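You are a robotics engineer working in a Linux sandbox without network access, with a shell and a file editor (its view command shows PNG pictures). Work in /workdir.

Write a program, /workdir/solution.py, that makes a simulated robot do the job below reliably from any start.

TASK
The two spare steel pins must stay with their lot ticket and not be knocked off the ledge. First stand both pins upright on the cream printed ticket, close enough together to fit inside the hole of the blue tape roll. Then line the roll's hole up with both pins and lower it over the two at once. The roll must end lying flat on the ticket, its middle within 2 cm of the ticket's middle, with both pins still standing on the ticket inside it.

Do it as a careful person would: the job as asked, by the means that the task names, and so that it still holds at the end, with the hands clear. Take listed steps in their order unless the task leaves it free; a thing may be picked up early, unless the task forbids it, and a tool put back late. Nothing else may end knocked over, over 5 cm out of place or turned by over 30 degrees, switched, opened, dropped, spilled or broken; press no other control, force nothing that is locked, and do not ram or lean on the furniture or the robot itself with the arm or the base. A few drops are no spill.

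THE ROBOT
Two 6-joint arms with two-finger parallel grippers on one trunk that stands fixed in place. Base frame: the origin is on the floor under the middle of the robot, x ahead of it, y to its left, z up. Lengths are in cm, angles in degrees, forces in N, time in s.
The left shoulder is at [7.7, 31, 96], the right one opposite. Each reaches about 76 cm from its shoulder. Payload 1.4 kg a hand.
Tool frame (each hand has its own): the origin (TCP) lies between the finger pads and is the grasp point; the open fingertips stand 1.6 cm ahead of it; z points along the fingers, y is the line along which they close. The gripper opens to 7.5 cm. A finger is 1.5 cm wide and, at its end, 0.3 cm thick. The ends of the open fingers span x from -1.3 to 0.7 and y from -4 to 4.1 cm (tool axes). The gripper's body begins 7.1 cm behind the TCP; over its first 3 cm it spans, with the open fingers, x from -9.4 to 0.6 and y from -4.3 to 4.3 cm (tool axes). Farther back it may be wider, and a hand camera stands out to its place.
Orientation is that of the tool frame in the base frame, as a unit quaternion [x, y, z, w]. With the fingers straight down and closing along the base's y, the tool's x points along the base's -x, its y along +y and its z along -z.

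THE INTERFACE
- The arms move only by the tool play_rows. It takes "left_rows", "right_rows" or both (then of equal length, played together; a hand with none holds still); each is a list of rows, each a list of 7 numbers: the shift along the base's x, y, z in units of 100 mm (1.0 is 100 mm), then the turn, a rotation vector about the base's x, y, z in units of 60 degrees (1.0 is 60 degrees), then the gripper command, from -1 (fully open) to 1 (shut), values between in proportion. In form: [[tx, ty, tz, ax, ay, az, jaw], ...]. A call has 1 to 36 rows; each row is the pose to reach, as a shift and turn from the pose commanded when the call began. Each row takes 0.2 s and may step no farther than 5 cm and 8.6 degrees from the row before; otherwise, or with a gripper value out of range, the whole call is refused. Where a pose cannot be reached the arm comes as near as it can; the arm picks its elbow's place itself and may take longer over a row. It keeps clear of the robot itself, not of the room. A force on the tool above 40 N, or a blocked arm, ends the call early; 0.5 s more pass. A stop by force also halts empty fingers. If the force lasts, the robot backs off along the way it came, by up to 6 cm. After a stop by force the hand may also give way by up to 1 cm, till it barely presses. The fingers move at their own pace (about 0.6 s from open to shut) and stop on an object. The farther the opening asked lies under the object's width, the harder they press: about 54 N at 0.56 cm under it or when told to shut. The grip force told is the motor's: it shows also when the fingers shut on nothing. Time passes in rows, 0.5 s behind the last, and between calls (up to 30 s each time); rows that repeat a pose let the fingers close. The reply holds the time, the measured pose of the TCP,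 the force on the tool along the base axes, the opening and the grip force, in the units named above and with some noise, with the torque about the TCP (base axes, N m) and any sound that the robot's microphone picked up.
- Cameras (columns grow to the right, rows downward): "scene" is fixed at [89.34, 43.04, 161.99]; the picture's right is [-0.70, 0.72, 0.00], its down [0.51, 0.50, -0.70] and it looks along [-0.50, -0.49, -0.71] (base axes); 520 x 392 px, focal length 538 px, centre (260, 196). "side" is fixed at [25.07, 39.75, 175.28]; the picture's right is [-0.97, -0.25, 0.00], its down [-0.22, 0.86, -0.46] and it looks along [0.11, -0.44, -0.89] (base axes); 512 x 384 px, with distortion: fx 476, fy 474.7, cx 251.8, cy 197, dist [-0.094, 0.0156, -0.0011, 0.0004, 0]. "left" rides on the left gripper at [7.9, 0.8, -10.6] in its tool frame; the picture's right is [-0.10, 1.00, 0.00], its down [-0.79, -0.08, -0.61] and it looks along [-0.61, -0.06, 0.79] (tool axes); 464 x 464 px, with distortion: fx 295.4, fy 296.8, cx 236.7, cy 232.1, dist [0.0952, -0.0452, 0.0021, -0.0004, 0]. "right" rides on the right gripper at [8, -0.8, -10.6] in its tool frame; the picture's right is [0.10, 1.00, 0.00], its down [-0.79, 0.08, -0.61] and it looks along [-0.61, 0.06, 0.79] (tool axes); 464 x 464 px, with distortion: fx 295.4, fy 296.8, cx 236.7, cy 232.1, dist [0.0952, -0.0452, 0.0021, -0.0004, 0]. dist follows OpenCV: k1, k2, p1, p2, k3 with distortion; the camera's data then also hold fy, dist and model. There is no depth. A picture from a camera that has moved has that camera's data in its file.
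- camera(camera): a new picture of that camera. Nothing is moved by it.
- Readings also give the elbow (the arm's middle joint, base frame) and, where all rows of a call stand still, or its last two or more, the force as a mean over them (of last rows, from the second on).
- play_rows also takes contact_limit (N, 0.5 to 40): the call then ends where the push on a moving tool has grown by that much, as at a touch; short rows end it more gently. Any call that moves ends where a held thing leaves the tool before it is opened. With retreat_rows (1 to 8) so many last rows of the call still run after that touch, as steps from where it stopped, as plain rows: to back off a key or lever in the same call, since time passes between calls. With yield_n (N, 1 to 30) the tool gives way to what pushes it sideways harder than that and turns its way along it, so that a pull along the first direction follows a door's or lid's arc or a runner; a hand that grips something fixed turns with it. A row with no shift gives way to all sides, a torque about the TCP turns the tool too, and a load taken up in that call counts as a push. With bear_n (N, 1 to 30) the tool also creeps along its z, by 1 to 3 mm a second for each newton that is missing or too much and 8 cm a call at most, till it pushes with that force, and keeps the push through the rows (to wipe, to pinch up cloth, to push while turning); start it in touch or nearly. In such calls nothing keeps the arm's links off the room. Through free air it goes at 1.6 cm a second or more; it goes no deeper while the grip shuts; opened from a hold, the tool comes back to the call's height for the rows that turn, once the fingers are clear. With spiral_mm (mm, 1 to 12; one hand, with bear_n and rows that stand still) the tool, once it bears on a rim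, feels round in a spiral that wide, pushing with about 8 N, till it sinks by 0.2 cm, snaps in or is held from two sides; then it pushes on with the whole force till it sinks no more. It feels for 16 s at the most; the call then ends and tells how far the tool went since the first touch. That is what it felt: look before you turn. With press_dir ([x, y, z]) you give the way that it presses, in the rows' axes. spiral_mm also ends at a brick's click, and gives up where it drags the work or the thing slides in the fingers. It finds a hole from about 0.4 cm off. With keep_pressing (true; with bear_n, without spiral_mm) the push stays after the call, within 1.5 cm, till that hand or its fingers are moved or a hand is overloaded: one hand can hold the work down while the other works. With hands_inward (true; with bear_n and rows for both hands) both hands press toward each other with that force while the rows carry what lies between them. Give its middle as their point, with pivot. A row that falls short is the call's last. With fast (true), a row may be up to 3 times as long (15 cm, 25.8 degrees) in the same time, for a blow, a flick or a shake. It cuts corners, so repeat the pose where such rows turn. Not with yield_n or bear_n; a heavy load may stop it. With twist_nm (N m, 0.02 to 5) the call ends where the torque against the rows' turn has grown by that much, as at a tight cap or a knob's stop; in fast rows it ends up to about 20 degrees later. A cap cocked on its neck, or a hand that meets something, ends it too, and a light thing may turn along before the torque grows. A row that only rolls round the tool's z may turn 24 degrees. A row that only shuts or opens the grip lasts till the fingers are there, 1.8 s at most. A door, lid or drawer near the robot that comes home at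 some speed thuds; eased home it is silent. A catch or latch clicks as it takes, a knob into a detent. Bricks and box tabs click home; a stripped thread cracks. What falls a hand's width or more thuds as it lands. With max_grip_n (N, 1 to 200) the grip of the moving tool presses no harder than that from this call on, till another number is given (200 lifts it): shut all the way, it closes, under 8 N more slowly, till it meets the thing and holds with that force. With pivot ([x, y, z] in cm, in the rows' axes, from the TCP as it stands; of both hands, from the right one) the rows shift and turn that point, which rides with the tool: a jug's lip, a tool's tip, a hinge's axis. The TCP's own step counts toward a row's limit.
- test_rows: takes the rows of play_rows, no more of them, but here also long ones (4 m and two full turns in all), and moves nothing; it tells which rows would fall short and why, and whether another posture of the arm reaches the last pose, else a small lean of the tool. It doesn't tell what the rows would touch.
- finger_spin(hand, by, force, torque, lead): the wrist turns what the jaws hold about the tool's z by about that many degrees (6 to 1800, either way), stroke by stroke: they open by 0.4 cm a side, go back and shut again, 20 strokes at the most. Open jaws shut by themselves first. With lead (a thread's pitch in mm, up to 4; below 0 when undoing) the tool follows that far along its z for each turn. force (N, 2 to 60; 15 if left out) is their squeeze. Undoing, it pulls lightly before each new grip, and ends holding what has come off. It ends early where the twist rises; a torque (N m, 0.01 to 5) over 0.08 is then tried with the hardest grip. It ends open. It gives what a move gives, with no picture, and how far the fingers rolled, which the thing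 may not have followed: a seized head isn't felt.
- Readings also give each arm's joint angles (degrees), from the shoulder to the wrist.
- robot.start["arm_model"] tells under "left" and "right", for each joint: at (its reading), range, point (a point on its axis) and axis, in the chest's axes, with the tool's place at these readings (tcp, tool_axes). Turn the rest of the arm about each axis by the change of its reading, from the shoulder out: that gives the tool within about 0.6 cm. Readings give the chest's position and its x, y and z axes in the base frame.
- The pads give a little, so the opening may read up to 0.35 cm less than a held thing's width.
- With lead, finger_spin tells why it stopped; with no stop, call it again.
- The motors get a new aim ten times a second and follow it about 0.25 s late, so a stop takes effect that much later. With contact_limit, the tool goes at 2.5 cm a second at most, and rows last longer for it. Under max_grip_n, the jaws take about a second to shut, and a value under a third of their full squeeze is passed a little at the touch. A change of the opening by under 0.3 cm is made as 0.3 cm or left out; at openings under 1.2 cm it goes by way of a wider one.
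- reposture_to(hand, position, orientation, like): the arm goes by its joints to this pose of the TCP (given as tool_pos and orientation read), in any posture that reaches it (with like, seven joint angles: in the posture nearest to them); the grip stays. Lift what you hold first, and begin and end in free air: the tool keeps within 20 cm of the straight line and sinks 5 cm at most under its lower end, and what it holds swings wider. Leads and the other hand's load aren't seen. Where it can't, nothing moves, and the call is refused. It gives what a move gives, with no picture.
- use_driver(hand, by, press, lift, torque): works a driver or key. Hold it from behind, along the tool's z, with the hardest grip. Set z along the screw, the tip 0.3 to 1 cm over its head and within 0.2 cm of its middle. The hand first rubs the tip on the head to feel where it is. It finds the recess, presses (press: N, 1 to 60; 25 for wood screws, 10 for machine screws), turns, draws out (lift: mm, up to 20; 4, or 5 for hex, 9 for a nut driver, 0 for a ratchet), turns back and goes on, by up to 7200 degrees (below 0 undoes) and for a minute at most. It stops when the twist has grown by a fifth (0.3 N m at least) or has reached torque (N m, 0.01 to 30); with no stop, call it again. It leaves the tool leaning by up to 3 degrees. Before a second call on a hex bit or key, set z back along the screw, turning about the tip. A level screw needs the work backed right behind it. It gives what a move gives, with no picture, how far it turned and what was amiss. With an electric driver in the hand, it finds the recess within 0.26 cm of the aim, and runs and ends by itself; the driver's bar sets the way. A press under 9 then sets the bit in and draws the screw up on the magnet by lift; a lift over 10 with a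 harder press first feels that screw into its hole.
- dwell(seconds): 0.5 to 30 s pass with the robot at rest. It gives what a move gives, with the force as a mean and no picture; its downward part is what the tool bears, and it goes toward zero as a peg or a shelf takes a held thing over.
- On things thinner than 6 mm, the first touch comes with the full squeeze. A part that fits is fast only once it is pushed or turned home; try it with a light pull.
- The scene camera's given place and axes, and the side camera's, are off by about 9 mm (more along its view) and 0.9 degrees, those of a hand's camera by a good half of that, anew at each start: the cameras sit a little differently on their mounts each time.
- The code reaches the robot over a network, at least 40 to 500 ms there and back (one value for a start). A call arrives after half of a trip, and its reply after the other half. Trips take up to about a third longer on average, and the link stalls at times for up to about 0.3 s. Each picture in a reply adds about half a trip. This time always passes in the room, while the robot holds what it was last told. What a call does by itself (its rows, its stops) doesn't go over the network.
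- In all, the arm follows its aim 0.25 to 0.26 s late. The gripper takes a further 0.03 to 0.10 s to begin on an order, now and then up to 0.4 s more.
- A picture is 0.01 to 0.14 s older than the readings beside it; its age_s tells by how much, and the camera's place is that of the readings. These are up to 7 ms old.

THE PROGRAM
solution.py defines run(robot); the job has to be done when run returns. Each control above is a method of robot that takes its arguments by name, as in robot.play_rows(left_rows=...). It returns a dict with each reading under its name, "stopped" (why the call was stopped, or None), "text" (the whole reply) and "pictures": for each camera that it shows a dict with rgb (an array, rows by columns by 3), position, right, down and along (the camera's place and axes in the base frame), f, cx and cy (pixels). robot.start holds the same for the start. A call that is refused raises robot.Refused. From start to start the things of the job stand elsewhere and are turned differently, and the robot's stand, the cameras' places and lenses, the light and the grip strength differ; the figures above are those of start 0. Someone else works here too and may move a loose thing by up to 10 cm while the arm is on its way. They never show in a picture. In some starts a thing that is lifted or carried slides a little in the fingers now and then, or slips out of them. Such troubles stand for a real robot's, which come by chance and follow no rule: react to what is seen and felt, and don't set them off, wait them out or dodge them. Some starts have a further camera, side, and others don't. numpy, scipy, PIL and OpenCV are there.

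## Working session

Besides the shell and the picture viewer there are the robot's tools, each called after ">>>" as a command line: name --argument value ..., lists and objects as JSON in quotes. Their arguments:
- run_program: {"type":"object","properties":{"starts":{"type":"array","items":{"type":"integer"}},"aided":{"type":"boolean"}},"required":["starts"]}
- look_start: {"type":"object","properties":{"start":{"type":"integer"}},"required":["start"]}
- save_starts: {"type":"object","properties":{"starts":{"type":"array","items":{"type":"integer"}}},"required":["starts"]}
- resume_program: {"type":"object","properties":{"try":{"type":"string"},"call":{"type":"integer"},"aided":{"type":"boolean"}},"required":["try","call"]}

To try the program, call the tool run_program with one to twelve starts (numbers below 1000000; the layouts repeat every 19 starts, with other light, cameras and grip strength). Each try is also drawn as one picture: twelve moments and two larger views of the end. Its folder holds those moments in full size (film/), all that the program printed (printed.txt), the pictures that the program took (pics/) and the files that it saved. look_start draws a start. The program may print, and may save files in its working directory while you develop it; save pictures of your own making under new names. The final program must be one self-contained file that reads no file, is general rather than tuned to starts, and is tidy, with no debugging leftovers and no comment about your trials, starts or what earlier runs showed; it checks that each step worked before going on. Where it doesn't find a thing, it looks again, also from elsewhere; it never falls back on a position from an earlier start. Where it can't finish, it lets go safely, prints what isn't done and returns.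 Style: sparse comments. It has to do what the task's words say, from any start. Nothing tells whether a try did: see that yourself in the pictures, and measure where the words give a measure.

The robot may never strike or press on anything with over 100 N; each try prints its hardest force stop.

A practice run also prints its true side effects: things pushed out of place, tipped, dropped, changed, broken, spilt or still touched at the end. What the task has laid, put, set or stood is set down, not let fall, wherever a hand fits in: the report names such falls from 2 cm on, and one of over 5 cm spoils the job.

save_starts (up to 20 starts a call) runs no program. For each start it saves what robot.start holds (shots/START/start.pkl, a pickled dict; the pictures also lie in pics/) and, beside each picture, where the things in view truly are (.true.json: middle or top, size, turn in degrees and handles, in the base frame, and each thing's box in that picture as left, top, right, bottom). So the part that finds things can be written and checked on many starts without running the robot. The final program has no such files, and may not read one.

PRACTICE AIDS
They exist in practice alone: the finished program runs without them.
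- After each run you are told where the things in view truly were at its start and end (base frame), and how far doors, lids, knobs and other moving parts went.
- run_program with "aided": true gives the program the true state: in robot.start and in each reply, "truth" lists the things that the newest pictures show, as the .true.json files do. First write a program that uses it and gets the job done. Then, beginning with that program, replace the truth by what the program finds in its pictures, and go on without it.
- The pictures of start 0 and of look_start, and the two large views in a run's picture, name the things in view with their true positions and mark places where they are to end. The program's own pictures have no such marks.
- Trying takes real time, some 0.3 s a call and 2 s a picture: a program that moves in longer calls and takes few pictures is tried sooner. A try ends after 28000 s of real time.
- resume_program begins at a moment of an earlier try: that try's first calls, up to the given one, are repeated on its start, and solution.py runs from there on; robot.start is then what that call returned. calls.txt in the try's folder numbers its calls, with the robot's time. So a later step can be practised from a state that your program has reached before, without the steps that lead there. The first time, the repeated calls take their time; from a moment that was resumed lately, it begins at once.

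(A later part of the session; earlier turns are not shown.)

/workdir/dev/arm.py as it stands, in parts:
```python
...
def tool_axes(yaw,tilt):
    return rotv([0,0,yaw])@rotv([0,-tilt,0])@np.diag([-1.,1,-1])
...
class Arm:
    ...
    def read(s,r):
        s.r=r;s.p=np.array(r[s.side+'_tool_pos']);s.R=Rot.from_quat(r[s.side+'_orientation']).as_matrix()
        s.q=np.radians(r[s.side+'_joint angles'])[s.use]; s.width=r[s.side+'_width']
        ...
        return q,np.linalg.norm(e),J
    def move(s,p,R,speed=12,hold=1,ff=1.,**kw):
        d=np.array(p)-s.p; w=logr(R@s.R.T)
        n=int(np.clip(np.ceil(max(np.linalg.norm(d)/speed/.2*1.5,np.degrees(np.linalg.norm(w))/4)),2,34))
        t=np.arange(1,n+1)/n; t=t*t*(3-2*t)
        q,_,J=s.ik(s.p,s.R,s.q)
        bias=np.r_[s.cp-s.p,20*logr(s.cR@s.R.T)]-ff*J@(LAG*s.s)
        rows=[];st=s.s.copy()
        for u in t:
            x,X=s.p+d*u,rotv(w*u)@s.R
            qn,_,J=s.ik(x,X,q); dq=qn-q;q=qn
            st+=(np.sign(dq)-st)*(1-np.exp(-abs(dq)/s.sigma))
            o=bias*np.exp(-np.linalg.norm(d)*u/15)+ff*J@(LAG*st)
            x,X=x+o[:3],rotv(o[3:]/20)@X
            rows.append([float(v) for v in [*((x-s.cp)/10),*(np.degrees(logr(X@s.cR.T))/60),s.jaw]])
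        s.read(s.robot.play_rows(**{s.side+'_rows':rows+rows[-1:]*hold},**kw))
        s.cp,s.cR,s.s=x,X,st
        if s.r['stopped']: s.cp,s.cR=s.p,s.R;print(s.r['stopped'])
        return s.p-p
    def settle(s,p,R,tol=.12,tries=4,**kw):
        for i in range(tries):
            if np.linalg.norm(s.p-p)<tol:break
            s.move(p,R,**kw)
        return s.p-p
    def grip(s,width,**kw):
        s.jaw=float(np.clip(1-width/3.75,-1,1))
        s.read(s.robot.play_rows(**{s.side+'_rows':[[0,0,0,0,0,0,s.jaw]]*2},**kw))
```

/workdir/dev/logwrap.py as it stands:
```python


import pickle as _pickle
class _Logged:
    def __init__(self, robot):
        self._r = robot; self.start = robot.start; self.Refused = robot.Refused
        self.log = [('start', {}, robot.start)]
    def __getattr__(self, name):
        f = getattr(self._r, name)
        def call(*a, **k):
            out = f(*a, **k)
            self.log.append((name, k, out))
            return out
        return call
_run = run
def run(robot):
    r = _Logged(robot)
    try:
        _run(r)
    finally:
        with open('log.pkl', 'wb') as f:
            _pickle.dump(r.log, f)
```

>>> run_program --starts '[1,2]'

```text
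start 1: the program ran to its end; ended at 280 s after 200 calls; force stops 0; side effects: none; picture: runs/004_start1/film.png
truly, at the start (base frame, cm): spare jack pin middle [41.1, 31.1, 77.7], turned 89.0 degrees; lot ticket middle [52.9, 25.7, 75.5], turned -165.0 degrees; spare jack pin middle [49.1, -3.9, 77.7], turned -19.0 degrees; masking tape middle [57.3, -19.9, 76.7], turned -48.0 degrees
truly, at the end (base frame, cm): spare jack pin middle [41.1, 31.1, 77.7], turned 89.0 degrees; lot ticket middle [52.9, 25.7, 75.5], turned -165.0 degrees; spare jack pin middle [49.1, -3.9, 77.7], turned -19.0 degrees; masking tape middle [51.5, -14.4, 76.7], turned -45.0 degrees; right-foot lasted shoe middle [94.9, -42.0, 79.0], turned 6.0 degrees
0 0.3 44 [-0.33  0.09  0.19] [ 0.38  0.11  0.58] [ 0.15  0.14  0.48] [ 0.12  0.08  0.22] [ 0.06  0.06  0.07] zmin -0.58
0 0.3 55 [ 0.07  0.00  0.42] [ 0.03 -0.04  0.28] [ 0.21  0.27  1.01] [ 0.09  0.06  0.34] [ 0.05  0.06  0.19] zmin -1.20
0.6 0.3 44 [-0.08 -0.01 -0.36] [-0.03 -0.02  0.32] [ 0.06  0.09  0.35] [ 0.03  0.03  0.08] [ 0.07  0.03  0.06] zmin -0.43
0.6 0.3 55 [ 0.16  0.01  0.26] [-0.05 -0.07 -0.71] [ 0.16  0.13  0.55] [ 0.08  0.04  0.22] [ 0.13  0.04  0.27] zmin -0.97
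1 0.15 44 [-0.04  0.02 -0.17] [ 0.03 -0.01 -0.04] [ 0.09  0.09  0.13] [ 0.10  0.04  0.07] [ 0.09  0.03  0.13] zmin -0.23
1 0.15 55 [-0.08 -0.04 -0.05] [ 0.00  0.01 -0.29] [ 0.11  0.09  0.34] [ 0.11  0.06  0.37] [ 0.20  0.05  0.52] zmin -1.00
1 0.4 44 [ 0.08  0.06  0.17] [-0.01  0.07 -0.24] [ 0.13  0.12  0.24] [ 0.10  0.06  0.13] [ 0.07  0.04  0.09] zmin -0.39
1 0.4 55 [-0.12 -0.10  0.02] [ 0.14 -0.02  0.04] [ 0.16  0.08  0.53] [ 0.08  0.03  0.12] [ 0.12  0.06  0.17] zmin -0.81
1 1.0 44 [-0.01  0.03 -0.21] [-0.08  0.04  0.22] [ 0.12  0.09  0.32] [ 0.12  0.05  0.13] [ 0.17  0.05  0.23] zmin -0.64
1 1.0 55 [ 0.05 -0.07  0.23] [-0.03 -0.07 -0.43] [ 0.14  0.16  0.48] [ 0.12  0.06  0.36] [ 0.08  0.03  0.26] zmin -0.81

start 2: the program ran to its end; ended at 260 s after 200 calls; force stops 0; side effects: none; picture: runs/004_start2/film.png
truly, at the start (base frame, cm): spare jack pin middle [50.8, 10.9, 77.7], turned -91.0 degrees; lot ticket middle [58.1, -4.1, 75.5], turned 53.0 degrees; spare jack pin middle [46.5, -19.3, 77.7], turned -131.0 degrees; masking tape middle [40.2, -29.5, 76.7], turned 93.0 degrees
truly, at the end (base frame, cm): spare jack pin middle [50.8, 10.9, 77.7], turned -91.0 degrees; lot ticket middle [58.1, -4.1, 75.5], turned 53.0 degrees; spare jack pin middle [46.5, -19.3, 77.7], turned -131.0 degrees; masking tape middle [40.2, -29.5, 76.7], turned 93.0 degrees; left-foot lasted shoe middle [98.4, -7.0, 78.2], turned -164.0 degrees
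0 0.3 44 [-0.34 -0.18  0.21] [ 0.52  0.09  0.48] [ 0.21  0.11  0.51] [ 0.16  0.06  0.27] [ 0.11  0.07  0.11] zmin -0.72
0 0.3 55 [ 0.08  0.07  0.33] [ 0.26  0.02  0.42] [ 0.31  0.33  1.20] [ 0.08  0.09  0.28] [ 0.06  0.08  0.08] zmin -1.84
0.6 0.3 44 [-0.08 -0.02 -0.24] [ 0.03  0.07  0.28] [ 0.11  0.09  0.23] [ 0.06  0.04  0.11] [ 0.07  0.04  0.08] zmin -0.51
0.6 0.3 55 [ 0.13 -0.01  0.28] [-0.19 -0.05 -0.56] [ 0.11  0.09  0.57] [ 0.13  0.06  0.24] [ 0.08  0.05  0.17] zmin -1.01
1 0.15 44 [-0.06 -0.13 -0.42] [-0.01  0.07 -0.12] [ 0.10  0.06  0.20] [ 0.13  0.07  0.17] [ 0.23  0.06  0.20] zmin -0.38
1 0.15 55 [-0.09  0.08  0.04] [-0.02 -0.13 -0.42] [ 0.10  0.12  0.33] [ 0.07  0.06  0.15] [ 0.17  0.10  0.28] zmin -0.50
1 0.4 44 [ 0.05  0.03 -0.01] [-0.21  0.00  0.02] [ 0.08  0.05  0.10] [ 0.08  0.05  0.07] [ 0.11  0.03  0.18] zmin -0.39
1 0.4 55 [-0.03 -0.03  0.08] [ 0.03 -0.05 -0.09] [ 0.17  0.10  0.54] [ 0.21  0.11  0.26] [ 0.18  0.10  0.48] zmin -1.10
1 1.0 44 [ 0.06 -0.05 -0.08] [-0.27 -0.01 -0.11] [ 0.27  0.15  0.34] [ 0.09  0.04  0.08] [ 0.15  0.04  0.17] zmin -0.80
1 1.0 55 [-0.22 -0.05  0.14] [-0.14 -0.05 -0.06] [ 0.15  0.12  0.60] [ 0.11  0.06  0.24] [ 0.10  0.06  0.16] zmin -0.80
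```

```bash
cd /workdir; python3 - <<'E'
s=open('dev/arm.py').read()
s=s.replace("hold=1,ff=1.,**kw):","hold=1,ff=1.,sigma=.25,**kw):").replace("/s.sigma))","/np.radians(sigma)))").replace("s.move(p,R,**kw)","s.move(p,R,sigma=1.5,**kw)")
open('dev/arm.py','w').write(s)
E
cat > dev/exp4.py <<'E'
ZL=75.5
def run(robot):
    np.set_printoptions(precision=2,suppress=True,linewidth=200,floatmode='fixed',sign=' ')
    arms={s:Arm(robot,s) for s in ('left','right')}
    def snap(a,tag):
        r=robot.camera(camera=a.side); r['tag']=tag; return r
    def truth():
        T=robot.camera(camera='scene')['truth']
        return T
    T=robot.start['truth']
    get=lambda T,n:[np.array(t['centre'][:2]) for t in T if n in t['name']]
    ticket=get(T,'ticket')[0]
    def rad(a,xy): return np.linalg.norm(xy-a.pt[0][:2])
    def head(a,xy): d=xy-a.pt[0][:2]; return np.arctan2(d[1],d[0])
    def tilt(r): return np.radians(np.clip((r+4-49)/.4,15,36))
    def park(a):
        a.move(a.p+[0,0,max(0,88-a.p[2])],a.R)
        sg=1 if a.side=='left' else -1
        a.move(np.array([30,sg*38,97.]),tool_axes(0,.2),speed=25)
    def transfer(a,src,dst,kind):
        th=tilt(max(rad(a,src),rad(a,dst)))
        print(kind,a.side,src,dst,'tilt',np.degrees(th))
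        h=3.3 if kind=='pin' else 2.2
        def frame(xy):
            y=head(a,xy);u=np.array([np.cos(y),np.sin(y),0]);v=np.array([-u[1],u[0],0])
            off=0 if kind=='pin' else 4.7*(1 if a.side=='right' else -1)
            return np.r_[xy,ZL]+v*off,tool_axes(y,th),u
        up=np.array([0,0,1.])
        a.grip(7.5)
        p,R,u=frame(src)
        a.move(p-4*u+11*up,R,speed=20); r=snap(a,kind+' hover')
        c=get(r['truth'],kind)
        if c:
            src=min(c,key=lambda x:np.linalg.norm(x-src)); p,R,u=frame(src)
        a.grip(5 if kind=='pin' else 4.5)
        a.move(p+7*up,R); snap(a,kind+' above')
        a.move(p+h*up,R,speed=5); print(a.settle(p+h*up,R)); snap(a,kind+' at')
        z0=a.p[2]-ZL
        a.grip(0,max_grip_n=30 if kind=='pin' else 25); print('width',a.width,a.r[a.side+'_gripper_force'],a.p-p,a.r['stopped']); snap(a,kind+' shut')
        a.move(p+(h+6.5)*up,R,speed=6); snap(a,kind+' lifted')
        p,R,u=frame(dst)
        a.move(p+(h+6.5)*up,R); print('width',a.width,a.settle(p+(h+6.5)*up,R)); snap(a,kind+' over')
        a.move(p+(h+3)*up,R,speed=4); print(a.settle(p+(h+3)*up,R)); snap(a,kind+' lower')
        a.move(p+(z0+.1)*up,R,speed=3); print(a.settle(p+(z0+.1)*up,R,tries=1),a.r[a.side+'_force']); snap(a,kind+' down')
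        a.grip(a.width+1); snap(a,kind+' open')
        a.move(p+8*up,R,speed=5); a.grip(7.5)
        a.move(p-4*u+11*up,R); snap(a,kind+' after')
    def job(src,dst,kind):
        a=min(arms.values(),key=lambda a:max(rad(a,src),rad(a,dst)))
        if max(rad(a,src),rad(a,dst))<61:
            transfer(a,src,dst,kind); park(a)
        else:
            a=min(arms.values(),key=lambda a:rad(a,src)); b=min(arms.values(),key=lambda a:rad(a,dst))
            mid=np.array([47.,-2])
            transfer(a,src,mid,kind); park(a); transfer(b,mid,dst,kind); park(b)
    for a in arms.values(): park(a)
    a=min(arms.values(),key=lambda a:rad(a,ticket)); y=head(a,ticket); u=np.array([np.cos(y),np.sin(y)])
    pins=sorted(get(T,'pin'),key=lambda p:np.linalg.norm(p-ticket))
    job(pins[0],ticket-1.6*u,'pin'); job(pins[1],ticket+1.6*u,'pin')
    job(get(truth(),'tape')[0],ticket,'tape')
E
cat dev/arm.py dev/exp4.py dev/logwrap.py > solution.py
```

```text
(no output)
```

>>> run_program --starts '[0,1,2,3]' --aided true

```text
start 0: the program ran to its end; ended at 180 s after 108 calls; force stops 0; side effects: none; picture: runs/005_start0/film.png
truly, at the start (base frame, cm): spare jack pin middle [43.1, 14.2, 77.7], turned 0.0 degrees; lot ticket middle [48.2, 2.7, 75.5], turned 26.0 degrees; spare jack pin middle [45.5, -11.9, 77.7], turned 63.0 degrees; masking tape middle [60.9, -18.9, 76.7], turned 70.0 degrees
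truly, at the end (base frame, cm): spare jack pin middle [47.0, 3.7, 77.8], turned -10.0 degrees; lot ticket middle [48.2, 2.7, 75.5], turned 26.0 degrees; spare jack pin middle [49.5, 1.6, 77.8], turned 75.0 degrees; masking tape middle [48.0, 2.3, 76.8], turned 96.0 degrees
pin left [ 43.10  14.20] [ 46.86   3.57] tilt 14.999999999999998
[ 0.02 -0.03 -0.03]
width 0.9 35.0 [ 0.01 -0.06  3.28] None
width 0.9 [ 0.04  0.00  0.06]
[-0.08  0.03 -0.13]
[ 0.03  0.00  0.03] [0.2, -0.2, 2.5]
pin right [ 45.50 -11.90] [ 49.54   1.83] tilt 22.351832496228123
[-0.02 -0.01 -0.02]
width 0.9 37.1 [ 0.02  0.02  3.31] None
width 0.9 [ 0.02  0.06 -0.02]
[ 0.03 -0.10 -0.18]
[-0.01  0.04  0.14] [-3.2, -2.2, 1.8]
tape right [ 60.90 -18.90] [ 48.20   2.70] tilt 27.522979842595845
[-0.01 -0.07  0.00]
width 1.92 20.6 [-0.04 -0.15  1.93] None
width 1.92 [-0.02  0.02 -0.11]
[-0.06 -0.01 -0.24]
[-0.12 -0.06 -0.11] [-2.2, -2.7, -0.3]

start 1: the program ran to its end; ended at 207 s after 147 calls; force stops 0; side effects: none; picture: runs/005_start1/film.png
truly, at the start (base frame, cm): spare jack pin middle [41.1, 31.1, 77.7], turned 89.0 degrees; lot ticket middle [52.9, 25.7, 75.5], turned -165.0 degrees; spare jack pin middle [49.1, -3.9, 77.7], turned -19.0 degrees; masking tape middle [57.3, -19.9, 76.7], turned -48.0 degrees
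truly, at the end (base frame, cm): spare jack pin middle [51.1, 25.9, 77.8], turned 81.0 degrees; lot ticket middle [52.9, 25.7, 75.5], turned -165.0 degrees; spare jack pin middle [54.4, 25.5, 77.8], turned 13.0 degrees; masking tape middle [52.6, 25.6, 76.8], turned 6.0 degrees
pin left [ 41.10  31.10] [ 51.31  25.85] tilt 14.999999999999998
[-0.02 -0.03 -0.10]
width 0.87 28.4 [-0.01  0.01  3.21] None
width 0.87 [ 0.05 -0.05  0.01]
[ 0.02  0.02 -0.04]
[-0.20  0.00  0.01] [-5.6, 0.0, 0.9]
pin left [49.10 -3.90] [ 54.49  25.55] tilt 24.552902592393142
[-0.03  0.01 -0.06]
width 0.87 39.6 [-0.22  0.06  2.90] None
width 0.87 [-0.00 -0.00 -0.01]
[ 0.17  0.02  0.25]
[-0.16  0.04 -0.23] [-5.5, 0.9, 0.8]
tape right [ 57.30 -19.90] [47.00 -2.00] tilt 18.20276052555279
[-0.15 -0.05  0.14]
width 1.9 22.5 [-0.25 -0.05  2.38] None
width 1.82 [ 0.18  0.15  0.40]
[-0.17 -0.14 -0.35]
[ 0.05  0.01  0.70] [-5.6, -4.4, 4.3]
tape left [47.00 -2.00] [ 52.90  25.70] tilt 17.49065969907223
[ 0.04 -0.09  0.01]
width 1.86 22.3 [ 0.00 -0.03  1.91] None
width 1.86 [ 0.06 -0.03  0.01]
[ 0.09  0.02  0.07]
[-0.39  0.05 -0.35] [-6.0, 0.4, -0.6]

start 2: the program ran to its end; ended at 146 s after 113 calls; force stops 0; side effects: none; picture: runs/005_start2/film.png
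truly, at the start (base frame, cm): spare jack pin middle [50.8, 10.9, 77.7], turned -91.0 degrees; lot ticket middle [58.1, -4.1, 75.5], turned 53.0 degrees; spare jack pin middle [46.5, -19.3, 77.7], turned -131.0 degrees; masking tape middle [40.2, -29.5, 76.7], turned 93.0 degrees
truly, at the end (base frame, cm): spare jack pin middle [56.9, -5.1, 77.8], turned -108.0 degrees; lot ticket middle [58.1, -4.1, 75.5], turned 53.0 degrees; spare jack pin middle [43.6, -20.2, 77.7], turned -173.0 degrees; masking tape middle [40.6, -29.5, 76.7], turned 98.0 degrees
pin right [ 50.80  10.90] [56.67 -4.81] tilt 36.0
[ 0.04  0.05  0.09]
width 1.86 27.4 [ 0.02  0.05  3.34] None
width 1.86 [ 0.26  0.15  0.69]
[-0.26 -0.10 -0.23]
[ 0.03 -0.07 -0.04] [2.5, 2.5, -0.2]
pin right [ 46.50 -19.30] [59.53 -3.39] tilt 36.0
[-0.06 -0.02 -0.14]
width 0.0 43.9 [-0.08  0.00  3.16] None
width 0.0 [-0.04  0.03  0.06]
[-0.28 -0.13 -0.37]
[ 0.01  0.01  0.08] [-4.0, -0.4, 0.8]
tape right [ 40.20 -29.50] [58.10 -4.10] tilt 32.98263842809559
[-0.01  0.05 -0.06]
width 1.9 21.5 [ 0.02  0.09  2.13] None
stopped in row 6 (right hand): the held thing left the tool; the commanded pose is now the measured one
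width 0.0 [-0.05  0.00  0.03]
[ 0.10  0.10  0.33]
[ 0.04 -0.09 -0.03] [-7.4, -3.4, 1.8]

start 3: the program ran to its end; ended at 163 s after 108 calls; force stops 0; side effects: spare pin on the floor; spare pin was dropped, not set down; picture: runs/005_start3/film.png
truly, at the start (base frame, cm): spare jack pin middle [37.1, 11.9, 77.7], turned 93.0 degrees; lot ticket middle [53.9, 1.7, 75.5], turned -34.0 degrees; spare jack pin middle [37.5, -17.8, 77.7], turned -180.0 degrees; masking tape middle [57.1, -24.6, 76.7], turned 123.0 degrees
truly, at the end (base frame, cm): spare jack pin middle [51.9, 1.7, 77.8], turned 91.0 degrees; lot ticket middle [53.9, 1.7, 75.5], turned -34.0 degrees; spare jack pin middle [54.8, -8.0, 2.2], turned -111.0 degrees; masking tape middle [54.6, 1.8, 76.8], turned 154.0 degrees
pin left [ 37.10  11.90] [ 52.52   2.51] tilt 22.53986976403567
[-0.03  0.00 -0.11]
width 0.9 26.2 [-0.04  0.02  3.25] None
width 0.9 [-0.04  0.03 -0.04]
[-0.03 -0.04  0.00]
[ 0.03  0.02  0.18] [0.9, -0.9, 2.7]
pin left [ 37.50 -17.80] [ 55.28   0.89] tilt 30.569293994204063
[ 0.02 -0.05 -0.21]
width 0.9 29.3 [ 0.09 -0.04  3.28] None
stopped in row 8 (left hand): the held thing left the tool; the commanded pose is now the measured one
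width 0.0 [-0.03  0.04 -0.04]
[-0.01  0.10  0.05]
[-0.03  0.03  0.06] [0.4, 0.7, 1.8]
tape right [ 57.10 -24.60] [ 53.90   1.70] tilt 31.105950029934345
[-0.06 -0.04 -0.15]
width 1.9 22.1 [-0.26 -0.01  2.04] None
width 1.88 [-0.17 -0.11 -0.49]
[-0.07 -0.04 -0.24]
[ 0.00 -0.07  0.36] [-6.0, -4.3, 1.4]
```

```bash
cd /workdir; cat > dev/sheet.py <<'E'
import pickle,sys,numpy as np
from PIL import Image,ImageDraw
run=sys.argv[1]; a,b=int(sys.argv[2]),int(sys.argv[3]); cols=int(sys.argv[4]) if len(sys.argv)>4 else 5
log=pickle.load(open(f'runs/{run}/log.pkl','rb'))
ims=[(r.get('tag',''),list(r['pictures'].values())[0]['rgb']) for n,k,r in log if n=='camera'][a:b]
W=380;H=290
S=Image.new('RGB',(W*cols,H*((len(ims)+cols-1)//cols)))
for i,(t,im) in enumerate(ims):
    im=Image.fromarray(im[:354]).resize((W,H),Image.LANCZOS); ImageDraw.Draw(im).text((3,3),f'{a+i} {t}',fill=(255,0,0))
    S.paste(im,((i%cols)*W,(i//cols)*H))
S.save('view/a.png')
E
python3 dev/sheet.py 005_start2 0 25
```

```text
(no output)
```

View /workdir/view/a.png

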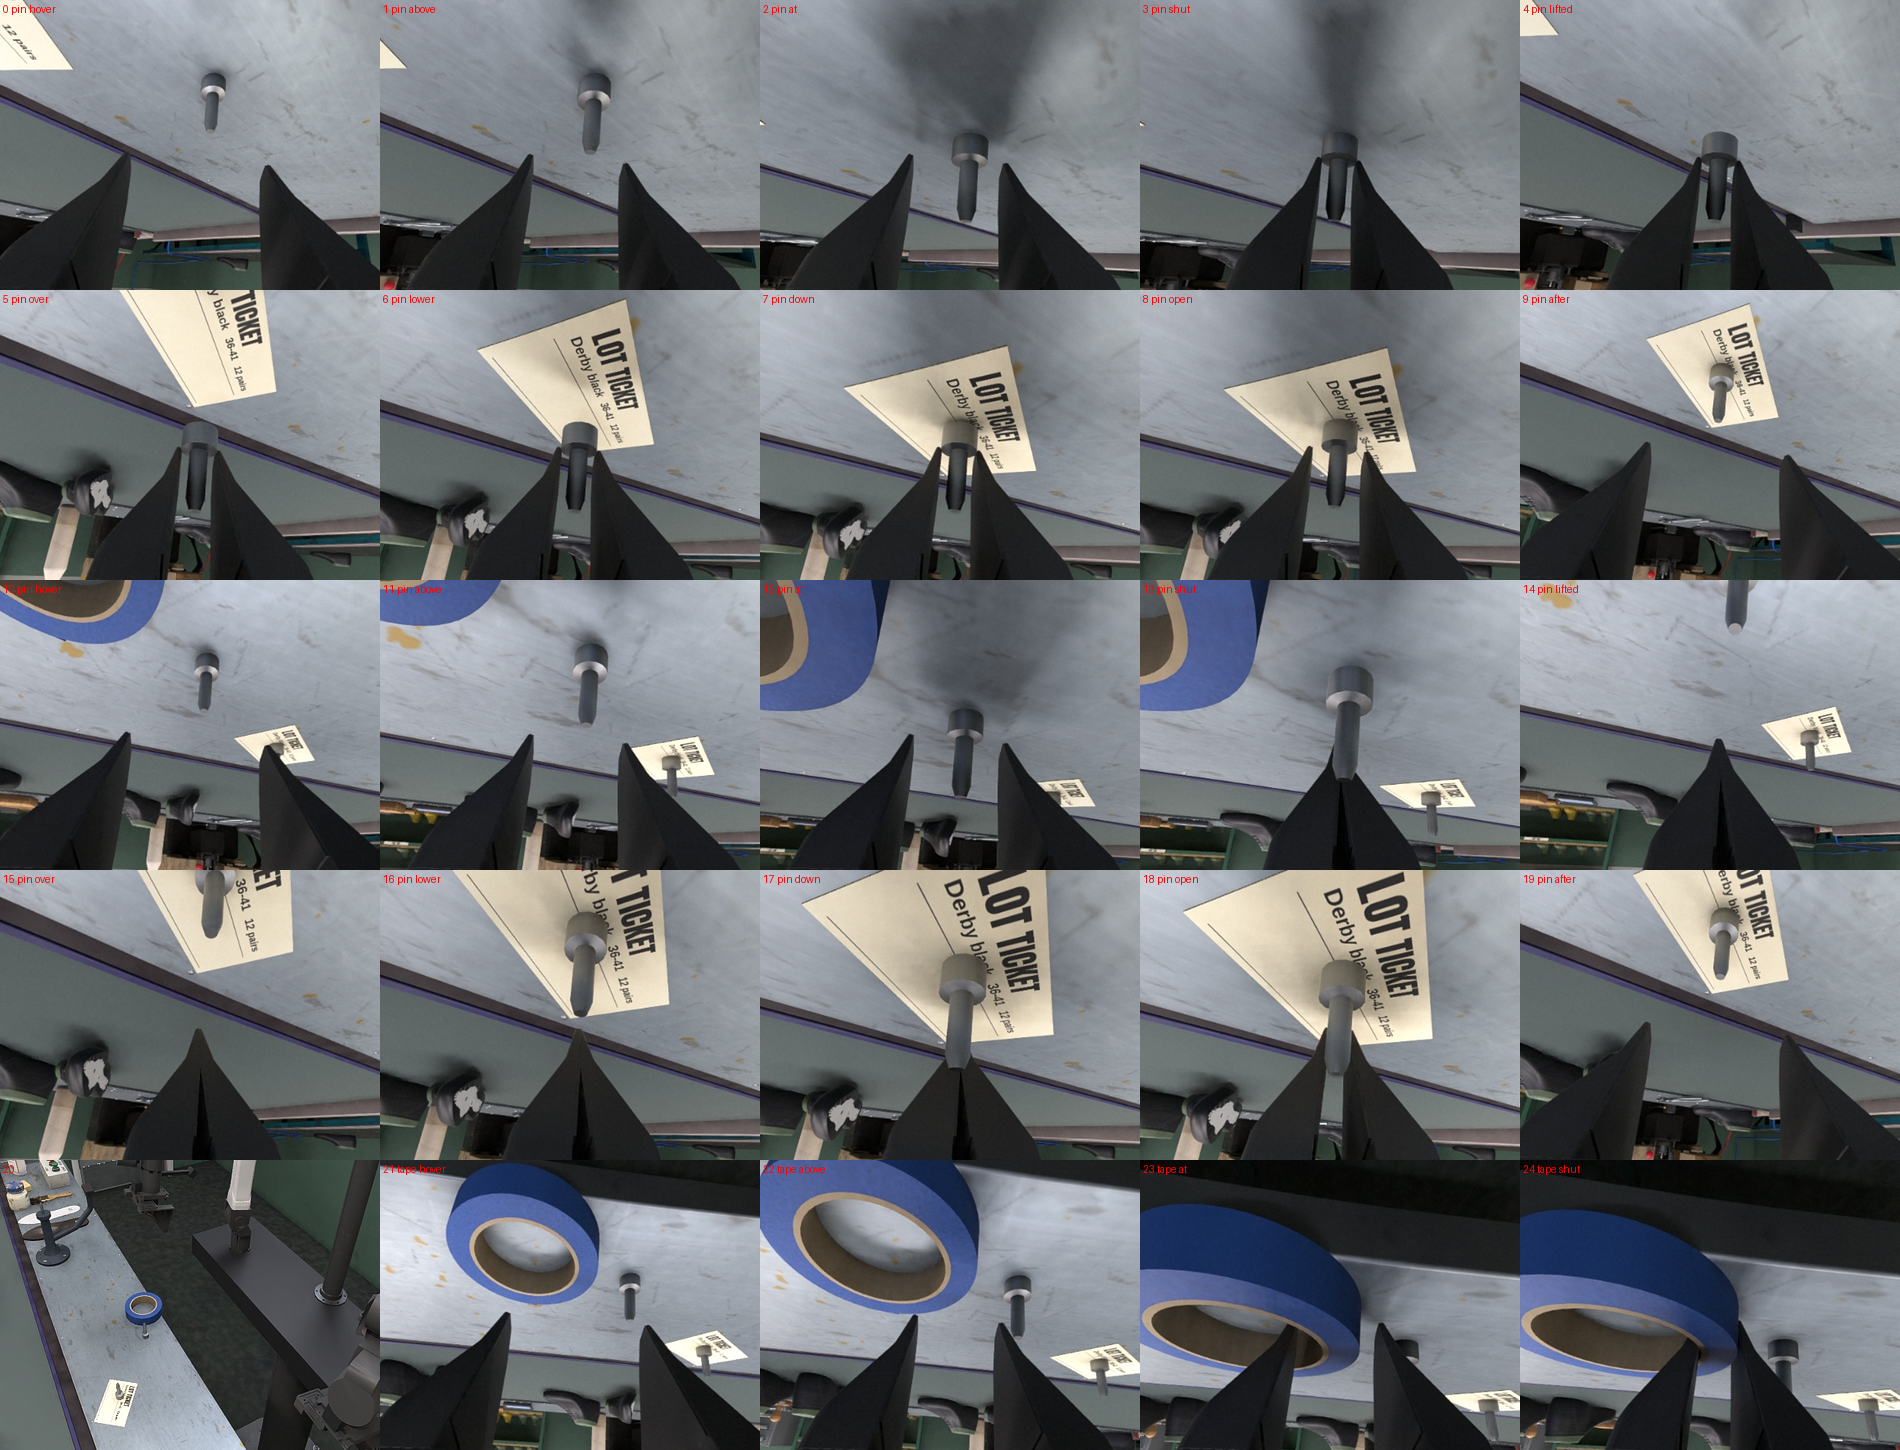

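```bash
cd /workdir; cat > dev/crop.py <<'E'
import pickle,sys,numpy as np,cv2
def pics(run): return [r for n,k,r in pickle.load(open(f'runs/{run}/log.pkl','rb')) if n=='camera']
if __name__=='__main__':
    P=pics('005_start2');Q=pics('005_start1')
    T=[]
    for r,(x,y) in [(P[13],(254,175)),(P[1],(260,140)),(P[3],(244,215)),(P[17],(246,175)),(Q[1],(236,130)),(Q[2],(236,200)),(Q[3],(236,200)),(Q[7],(236,200))]:
        im=list(r['pictures'].values())[0]['rgb'][y-80:y+80,x-45:x+45]
        im=(255*(im/255.)**.75).astype(np.uint8)
        T.append(cv2.resize(im,None,fx=5,fy=5,interpolation=cv2.INTER_CUBIC))
    cv2.imwrite('view/a.png',np.vstack([np.hstack(T[:4]),np.hstack(T[4:])])[...,::-1])
E
python3 dev/crop.py
```

```text
(no output)
```

View /workdir/view/a.png

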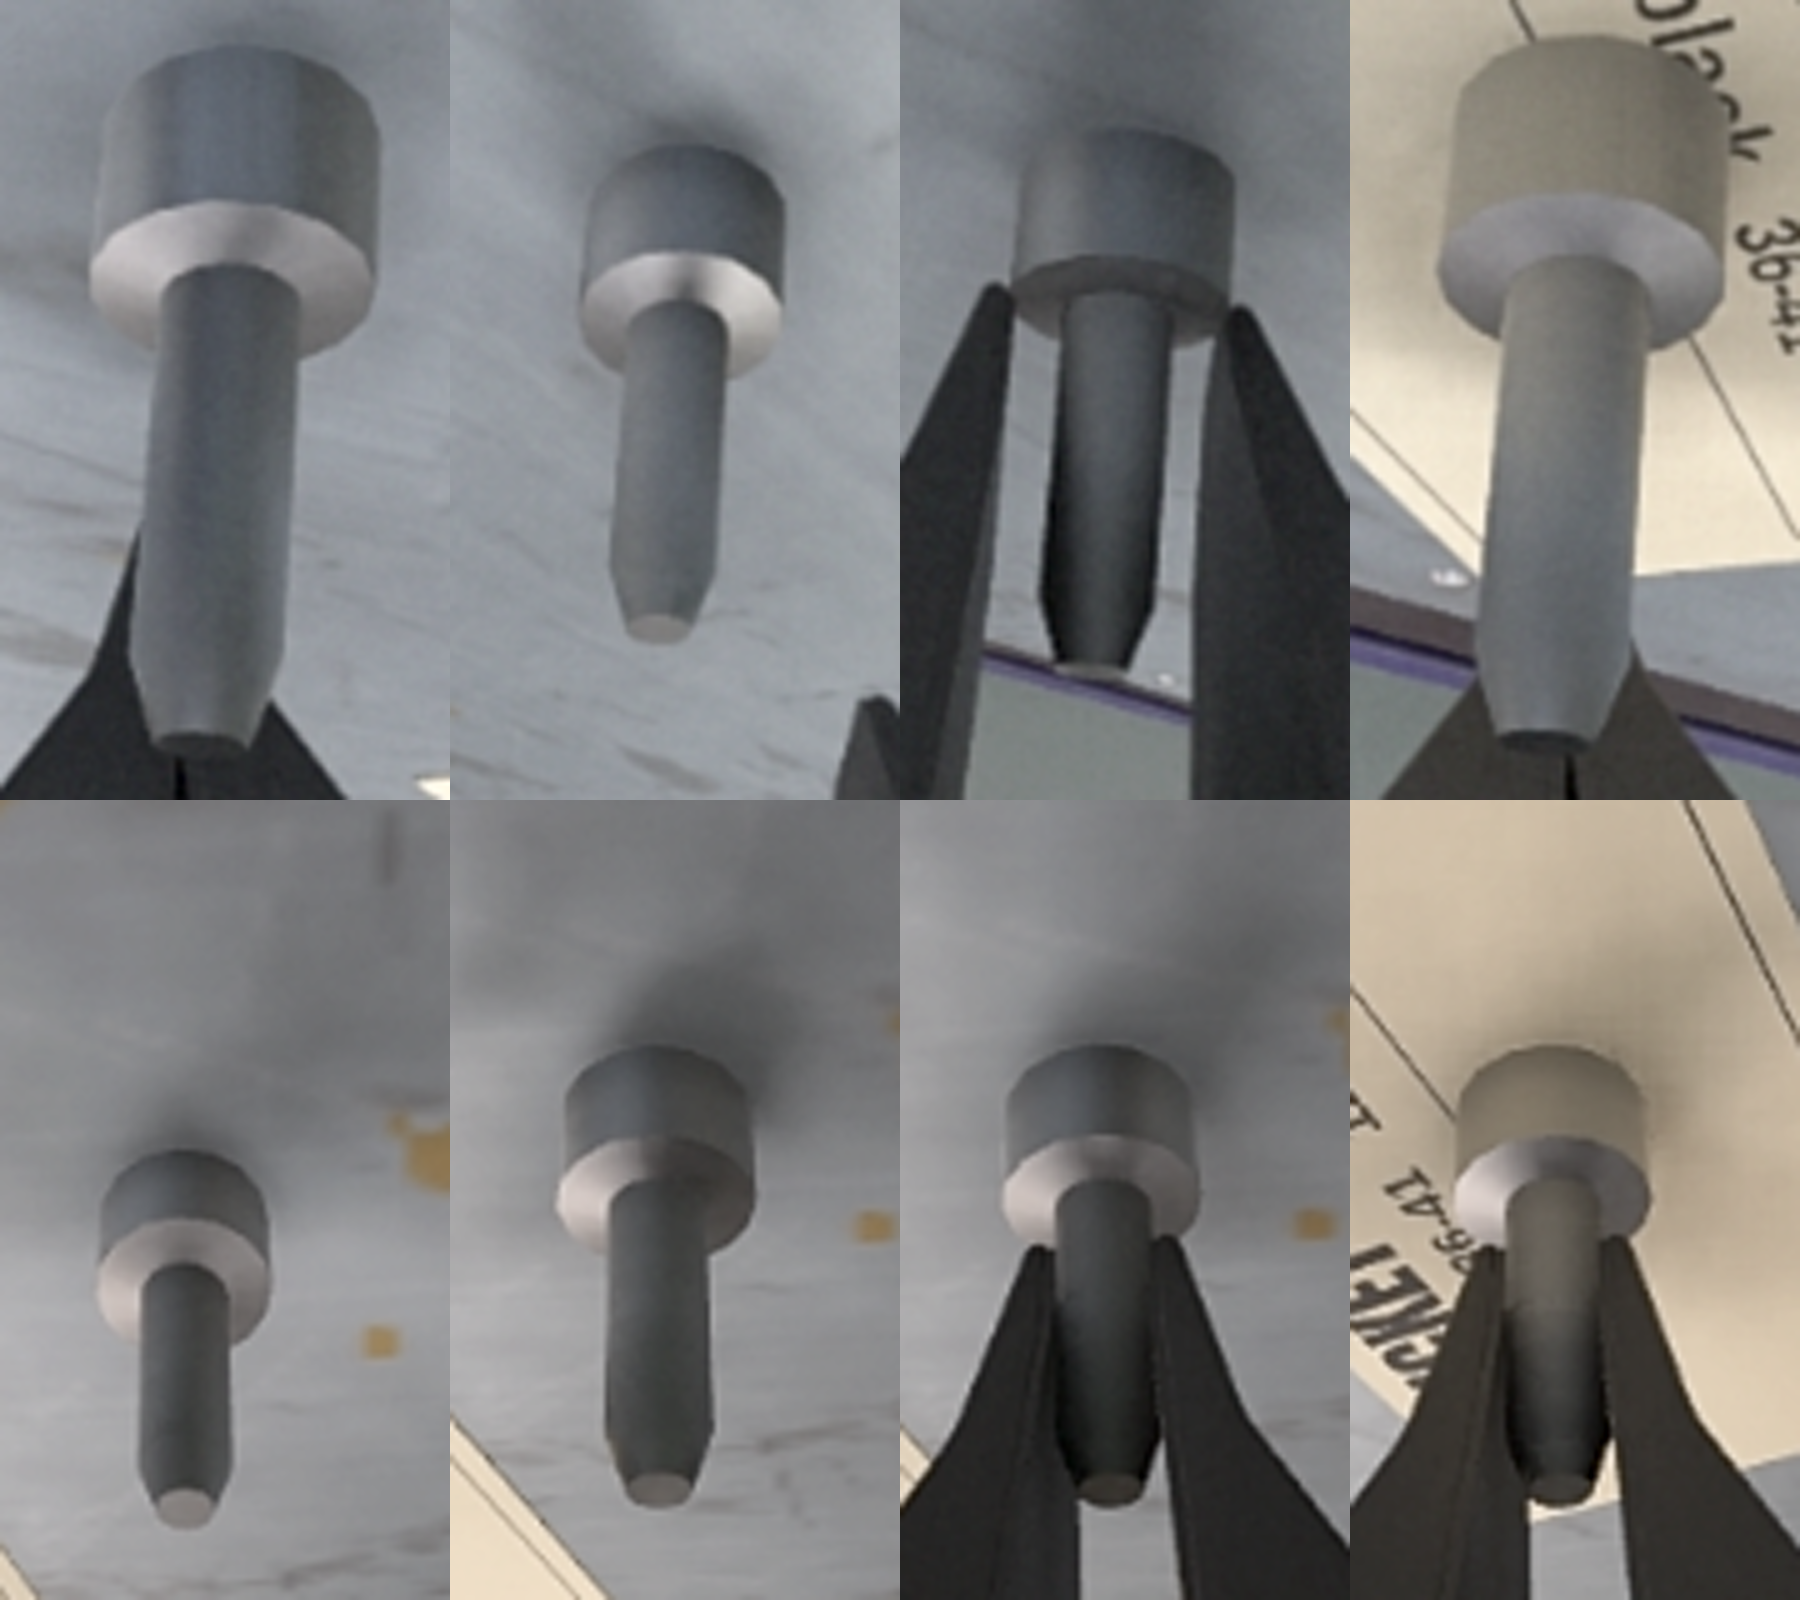

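```bash
cd /workdir; cat > dev/tips.py <<'E'
import pickle,numpy as np,cv2
from scipy.spatial.transform import Rotation as Rot
np.set_printoptions(precision=2,suppress=True,linewidth=200)
def cam(p): return np.array([p['right'],p['down'],p['along']]),np.array([[p['f'],0,p['cx']],[0,p['fy'],p['cy']],[0,0,1]]),p['dist']
def apexes(rgb):
    g=cv2.GaussianBlur(rgb.astype(np.float32).mean(2),(0,0),.7)
    g=cv2.resize(g,None,fx=4,fy=4,interpolation=cv2.INTER_CUBIC)
    out=[]
    for x0,x1 in [(130,195),(290,345)]:
        sub=g[160*4:240*4,x0*4:x1*4]
        lo=np.percentile(sub,5);hi=np.percentile(sub[:100],50)
        if hi<110 or np.percentile(sub[:140],5)<.6*hi: return None
        n,lab,st,_=cv2.connectedComponentsWithStats((sub<(lo+hi)/2).astype(np.uint8))
        k=1+np.argmax(st[1:,4]);ys,xs=np.nonzero(lab==k);t=ys.min()
        out.append([(xs[ys<t+6].mean()+.5)/4-.5+x0,(t)/4-.5+160])
    return np.array(out)
if __name__=='__main__':
  for side in ['right','left']:
    Ps=[]
    for i in range(20):
        s=pickle.load(open(f'shots/{i}/start.pkl','rb'));p=s['pictures'][side]
        R,K,d=cam(p);T=Rot.from_quat(s[side+'_orientation']).as_matrix();t=np.array(s[side+'_tool_pos'])
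        c=T.T@(p['position']-t);Rc=R@T
        a=apexes(p['rgb'])
        if a is None: continue
        r=np.c_[cv2.undistortPoints(a[:,None],K,d)[:,0],[1,1]]@Rc
        # two rays whose points differ by 7.8 along y
        A=np.c_[-r[0],r[1]];l=np.linalg.lstsq(A,[0,7.75,0],rcond=None)[0]
        P=c+r*l[:,None];Ps.append(P.mean(0))
        print(side,i,c,a.ravel(),P.mean(0),P[1]-P[0])
    print(np.mean(Ps,0),np.std(Ps,0))
E
python3 dev/tips.py
```

```text
right 3 [  7.96  -0.73 -10.62] [171.24 192.   325.45 206.25] [0.29 0.67 2.13] [-0.05  7.75 -0.03]
right 4 [  7.94  -0.86 -10.6 ] [156.55 199.25 319.35 211.5 ] [0.34 0.01 1.31] [0.04 7.75 0.03]
right 8 [  7.98  -0.95 -10.64] [145.57 195.   321.76 216.25] [ 0.97 -0.33  0.35] [-0.24  7.74 -0.15]
right 12 [  7.87  -0.83 -10.63] [145.82 196.5  316.17 210.5 ] [ 0.65 -0.33  0.84] [0.02 7.75 0.01]
right 14 [  7.85  -0.84 -10.58] [150.41 187.25 321.42 201.  ] [ 1.   -0.11  1.09] [0.04 7.75 0.02]
[ 0.65 -0.02  1.14] [0.3  0.37 0.59]
left 1 [  7.87   0.88 -10.62] [151.17 214.   313.81 200.5 ] [ 0.22 -0.17  1.24] [0.01 7.75 0.01]
left 4 [  7.85   0.83 -10.66] [151.19 212.75 325.56 196.  ] [0.79 0.16 0.5 ] [0.08 7.75 0.05]
left 7 [  8.04   0.74 -10.63] [170.34 201.5  325.   187.75] [0.4  0.46 2.27] [0.01 7.75 0.01]
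left 8 [  7.8    0.8  -10.64] [146.14 204.25 315.54 190.25] [ 0.82 -0.21  1.03] [-0.03  7.75 -0.02]
left 9 [  7.76   0.81 -10.47] [155.9  203.75 306.58 189.75] [-0.04 -0.31  2.65] [0.05 7.75 0.03]
left 12 [  7.93   0.85 -10.64] [156.04 222.   317.77 209.75] [-0.1   0.01  1.06] [-0.03  7.75 -0.02]
left 17 [  8.03   0.77 -10.61] [151.29 206.   324.62 191.75] [1.13 0.1  0.78] [-0.03  7.75 -0.02]
left 18 [  7.88   0.88 -10.64] [158.66 215.5  329.29 202.  ] [0.45 0.38 0.65] [-0.02  7.75 -0.02]
[0.46 0.05 1.27] [0.4  0.26 0.73]
```

```bash
cd /workdir; cat > dev/fing.py <<'E'
import sys;sys.path.insert(0,'dev')
from crop import *
from tips import apexes,cam
Q=pics('005_start1')
for i,r in enumerate(Q):
    s,p=list(r['pictures'].items())[0]
    if 'hover' in r.get('tag','') or 'after' in r.get('tag',''):
        a=apexes(p['rgb']); print(i,r['tag'],s,None if a is None else a.ravel())
T=[]
for i,(x0,x1) in [(0,(60,190)),(0,(290,420))]:
    im=list(Q[i]['pictures'].values())[0]['rgb'][185:345,x0:x1]
    im=(255*np.clip(im/160.,0,1)**.6).astype(np.uint8)
    T.append(cv2.resize(im,None,fx=6,fy=6,interpolation=cv2.INTER_CUBIC))
cv2.imwrite('view/a.png',np.hstack(T)[...,::-1])
E
python3 dev/fing.py
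```

```text
0 pin hover left [151.19 214.   313.8  200.5 ]
9 pin after left [151.46 214.   313.59 200.5 ]
10 pin hover left [173.87 194.   313.33 200.5 ]
19 pin after left None
21 tape hover right None
30 tape after right None
31 tape hover left None
40 tape after left None
```

View /workdir/view/a.png

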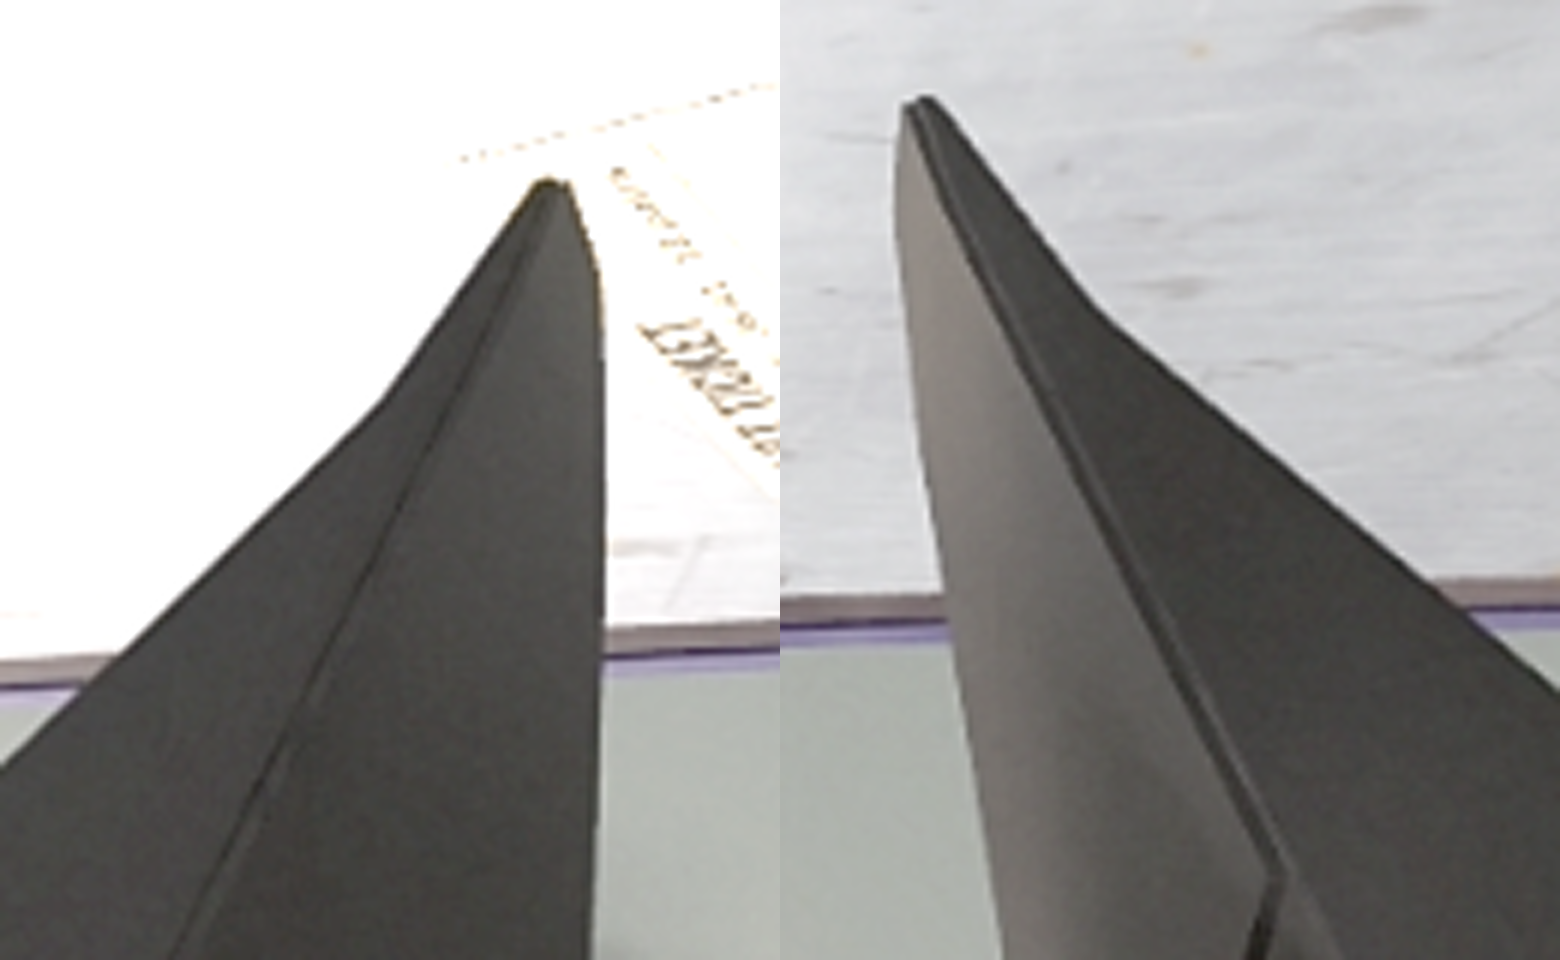

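```bash
cd /workdir; cat > dev/fing2.py <<'E'
import sys;sys.path.insert(0,'dev')
from crop import *
from tips import *
log=pickle.load(open('runs/005_start1/log.pkl','rb'))
s=log[0][2];p=s['pictures']['left']
R,K,d=cam(p);T=Rot.from_quat(s['left_orientation']).as_matrix();Rc=R@T
ray=lambda uv:np.c_[cv2.undistortPoints(np.array(uv,float)[:,None],K,d)[:,0],np.ones(len(uv))]@Rc
r=ray([(154.2,215.1),(310.9,201.7)])
l=np.linalg.lstsq(np.c_[-r[0],r[1]],[0,7.49,0],rcond=None)[0]
mid=(r*l[:,None]).mean(0); print('tip from camera',mid, 'nominal cam + that',mid+[7.92,.82,-10.61])
c=np.array([.25,0,1.6])-mid; print(c)
def ony(uv,y): r=ray(uv); return c+r*((y-c[1])/r[:,1])[:,None]
def onx(uv,x): r=ray(uv); return c+r*((x-c[0])/r[:,0])[:,None]
print('near',ony([(310.9,201.7),(317.1,218.7),(344.6,271.2),(371.3,327.9)],3.745))
print('far',ony([(308.9,211.2),(308.7,221.2),(312.1,251.2),(317.1,284.6),(326.7,344.2)],3.745))
print('farL',ony([(159.1,228.7),(160.4,241.2),(160.6,284.6),(158.2,344.2)],-3.745))
for x in [.3,.6]:
  print('outer',onx([(315.4,200.7),(342.9,237.1),(419.6,300.4),(149.2,214.6),(123.2,251.6),(59.6,311.6)],x))
E
python3 dev/fing2.py
```

```text
tip from camera [-7.7  -1.05 11.85] nominal cam + that [ 0.22 -0.23  1.24]
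[  7.95   1.05 -10.25]
near [[ 0.26  3.75  1.61]
 [ 0.26  3.75  0.24]
 [ 0.93  3.75 -3.56]
 [ 1.14  3.75 -5.72]]
far [[-0.46  3.75  1.9 ]
 [-1.    3.75  1.8 ]
 [-2.    3.75  0.68]
 [-2.86  3.75 -0.69]
 [-4.15  3.75 -2.89]]
farL [[-0.63 -3.75  1.65]
 [-1.16 -3.75  1.31]
 [-2.56 -3.75 -0.32]
 [-4.05 -3.75 -2.53]]
outer [[ 0.3   3.95  1.6 ]
 [ 0.3   4.43 -1.15]
 [ 0.3   5.75 -4.3 ]
 [ 0.3  -3.97  1.57]
 [ 0.3  -4.41 -1.04]
 [ 0.3  -5.63 -3.87]]
outer [[ 0.6   3.83  1.14]
 [ 0.6   4.3  -1.51]
 [ 0.6   5.57 -4.53]
 [ 0.6  -3.77  1.11]
 [ 0.6  -4.2  -1.4 ]
 [ 0.6  -5.37 -4.12]]
```

```bash
cd /workdir; cat > dev/exp5.py <<'E'
def run(robot):
    L,R=Arm(robot,'left'),Arm(robot,'right')
    R.move(np.array([46,-6,86.]),tool_axes(0,0)); R.grip(0)
    L.move(np.array([46,14,95.]),tool_axes(np.radians(-90),np.radians(15)))
    robot.camera(camera='left')
    L.move(np.array([46,6,90.]),tool_axes(np.radians(-90),np.radians(25)))
    robot.camera(camera='left')
    R.grip(7.5); robot.camera(camera='left'); R.grip(0)
    R.move(np.array([46,-6,86.]),tool_axes(np.radians(-80),0)); robot.camera(camera='left')
E
cat dev/arm.py dev/exp5.py dev/logwrap.py > solution.py
```

```text
(no output)
```

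>>> run_program --starts '[1]' --aided true

```text
start 1: the program ran to its end; ended at 22 s after 11 calls; force stops 0; side effects: none; picture: runs/006_start1/film.png
truly, at the start (base frame, cm): spare jack pin middle [41.1, 31.1, 77.7], turned 89.0 degrees; lot ticket middle [52.9, 25.7, 75.5], turned -165.0 degrees; spare jack pin middle [49.1, -3.9, 77.7], turned -19.0 degrees; masking tape middle [57.3, -19.9, 76.7], turned -48.0 degrees
truly, at the end (base frame, cm): spare jack pin middle [41.1, 31.1, 77.7], turned 89.0 degrees; lot ticket middle [52.9, 25.7, 75.5], turned -165.0 degrees; spare jack pin middle [49.1, -3.9, 77.7], turned -19.0 degrees; masking tape middle [57.3, -19.9, 76.7], turned -48.0 degrees
```

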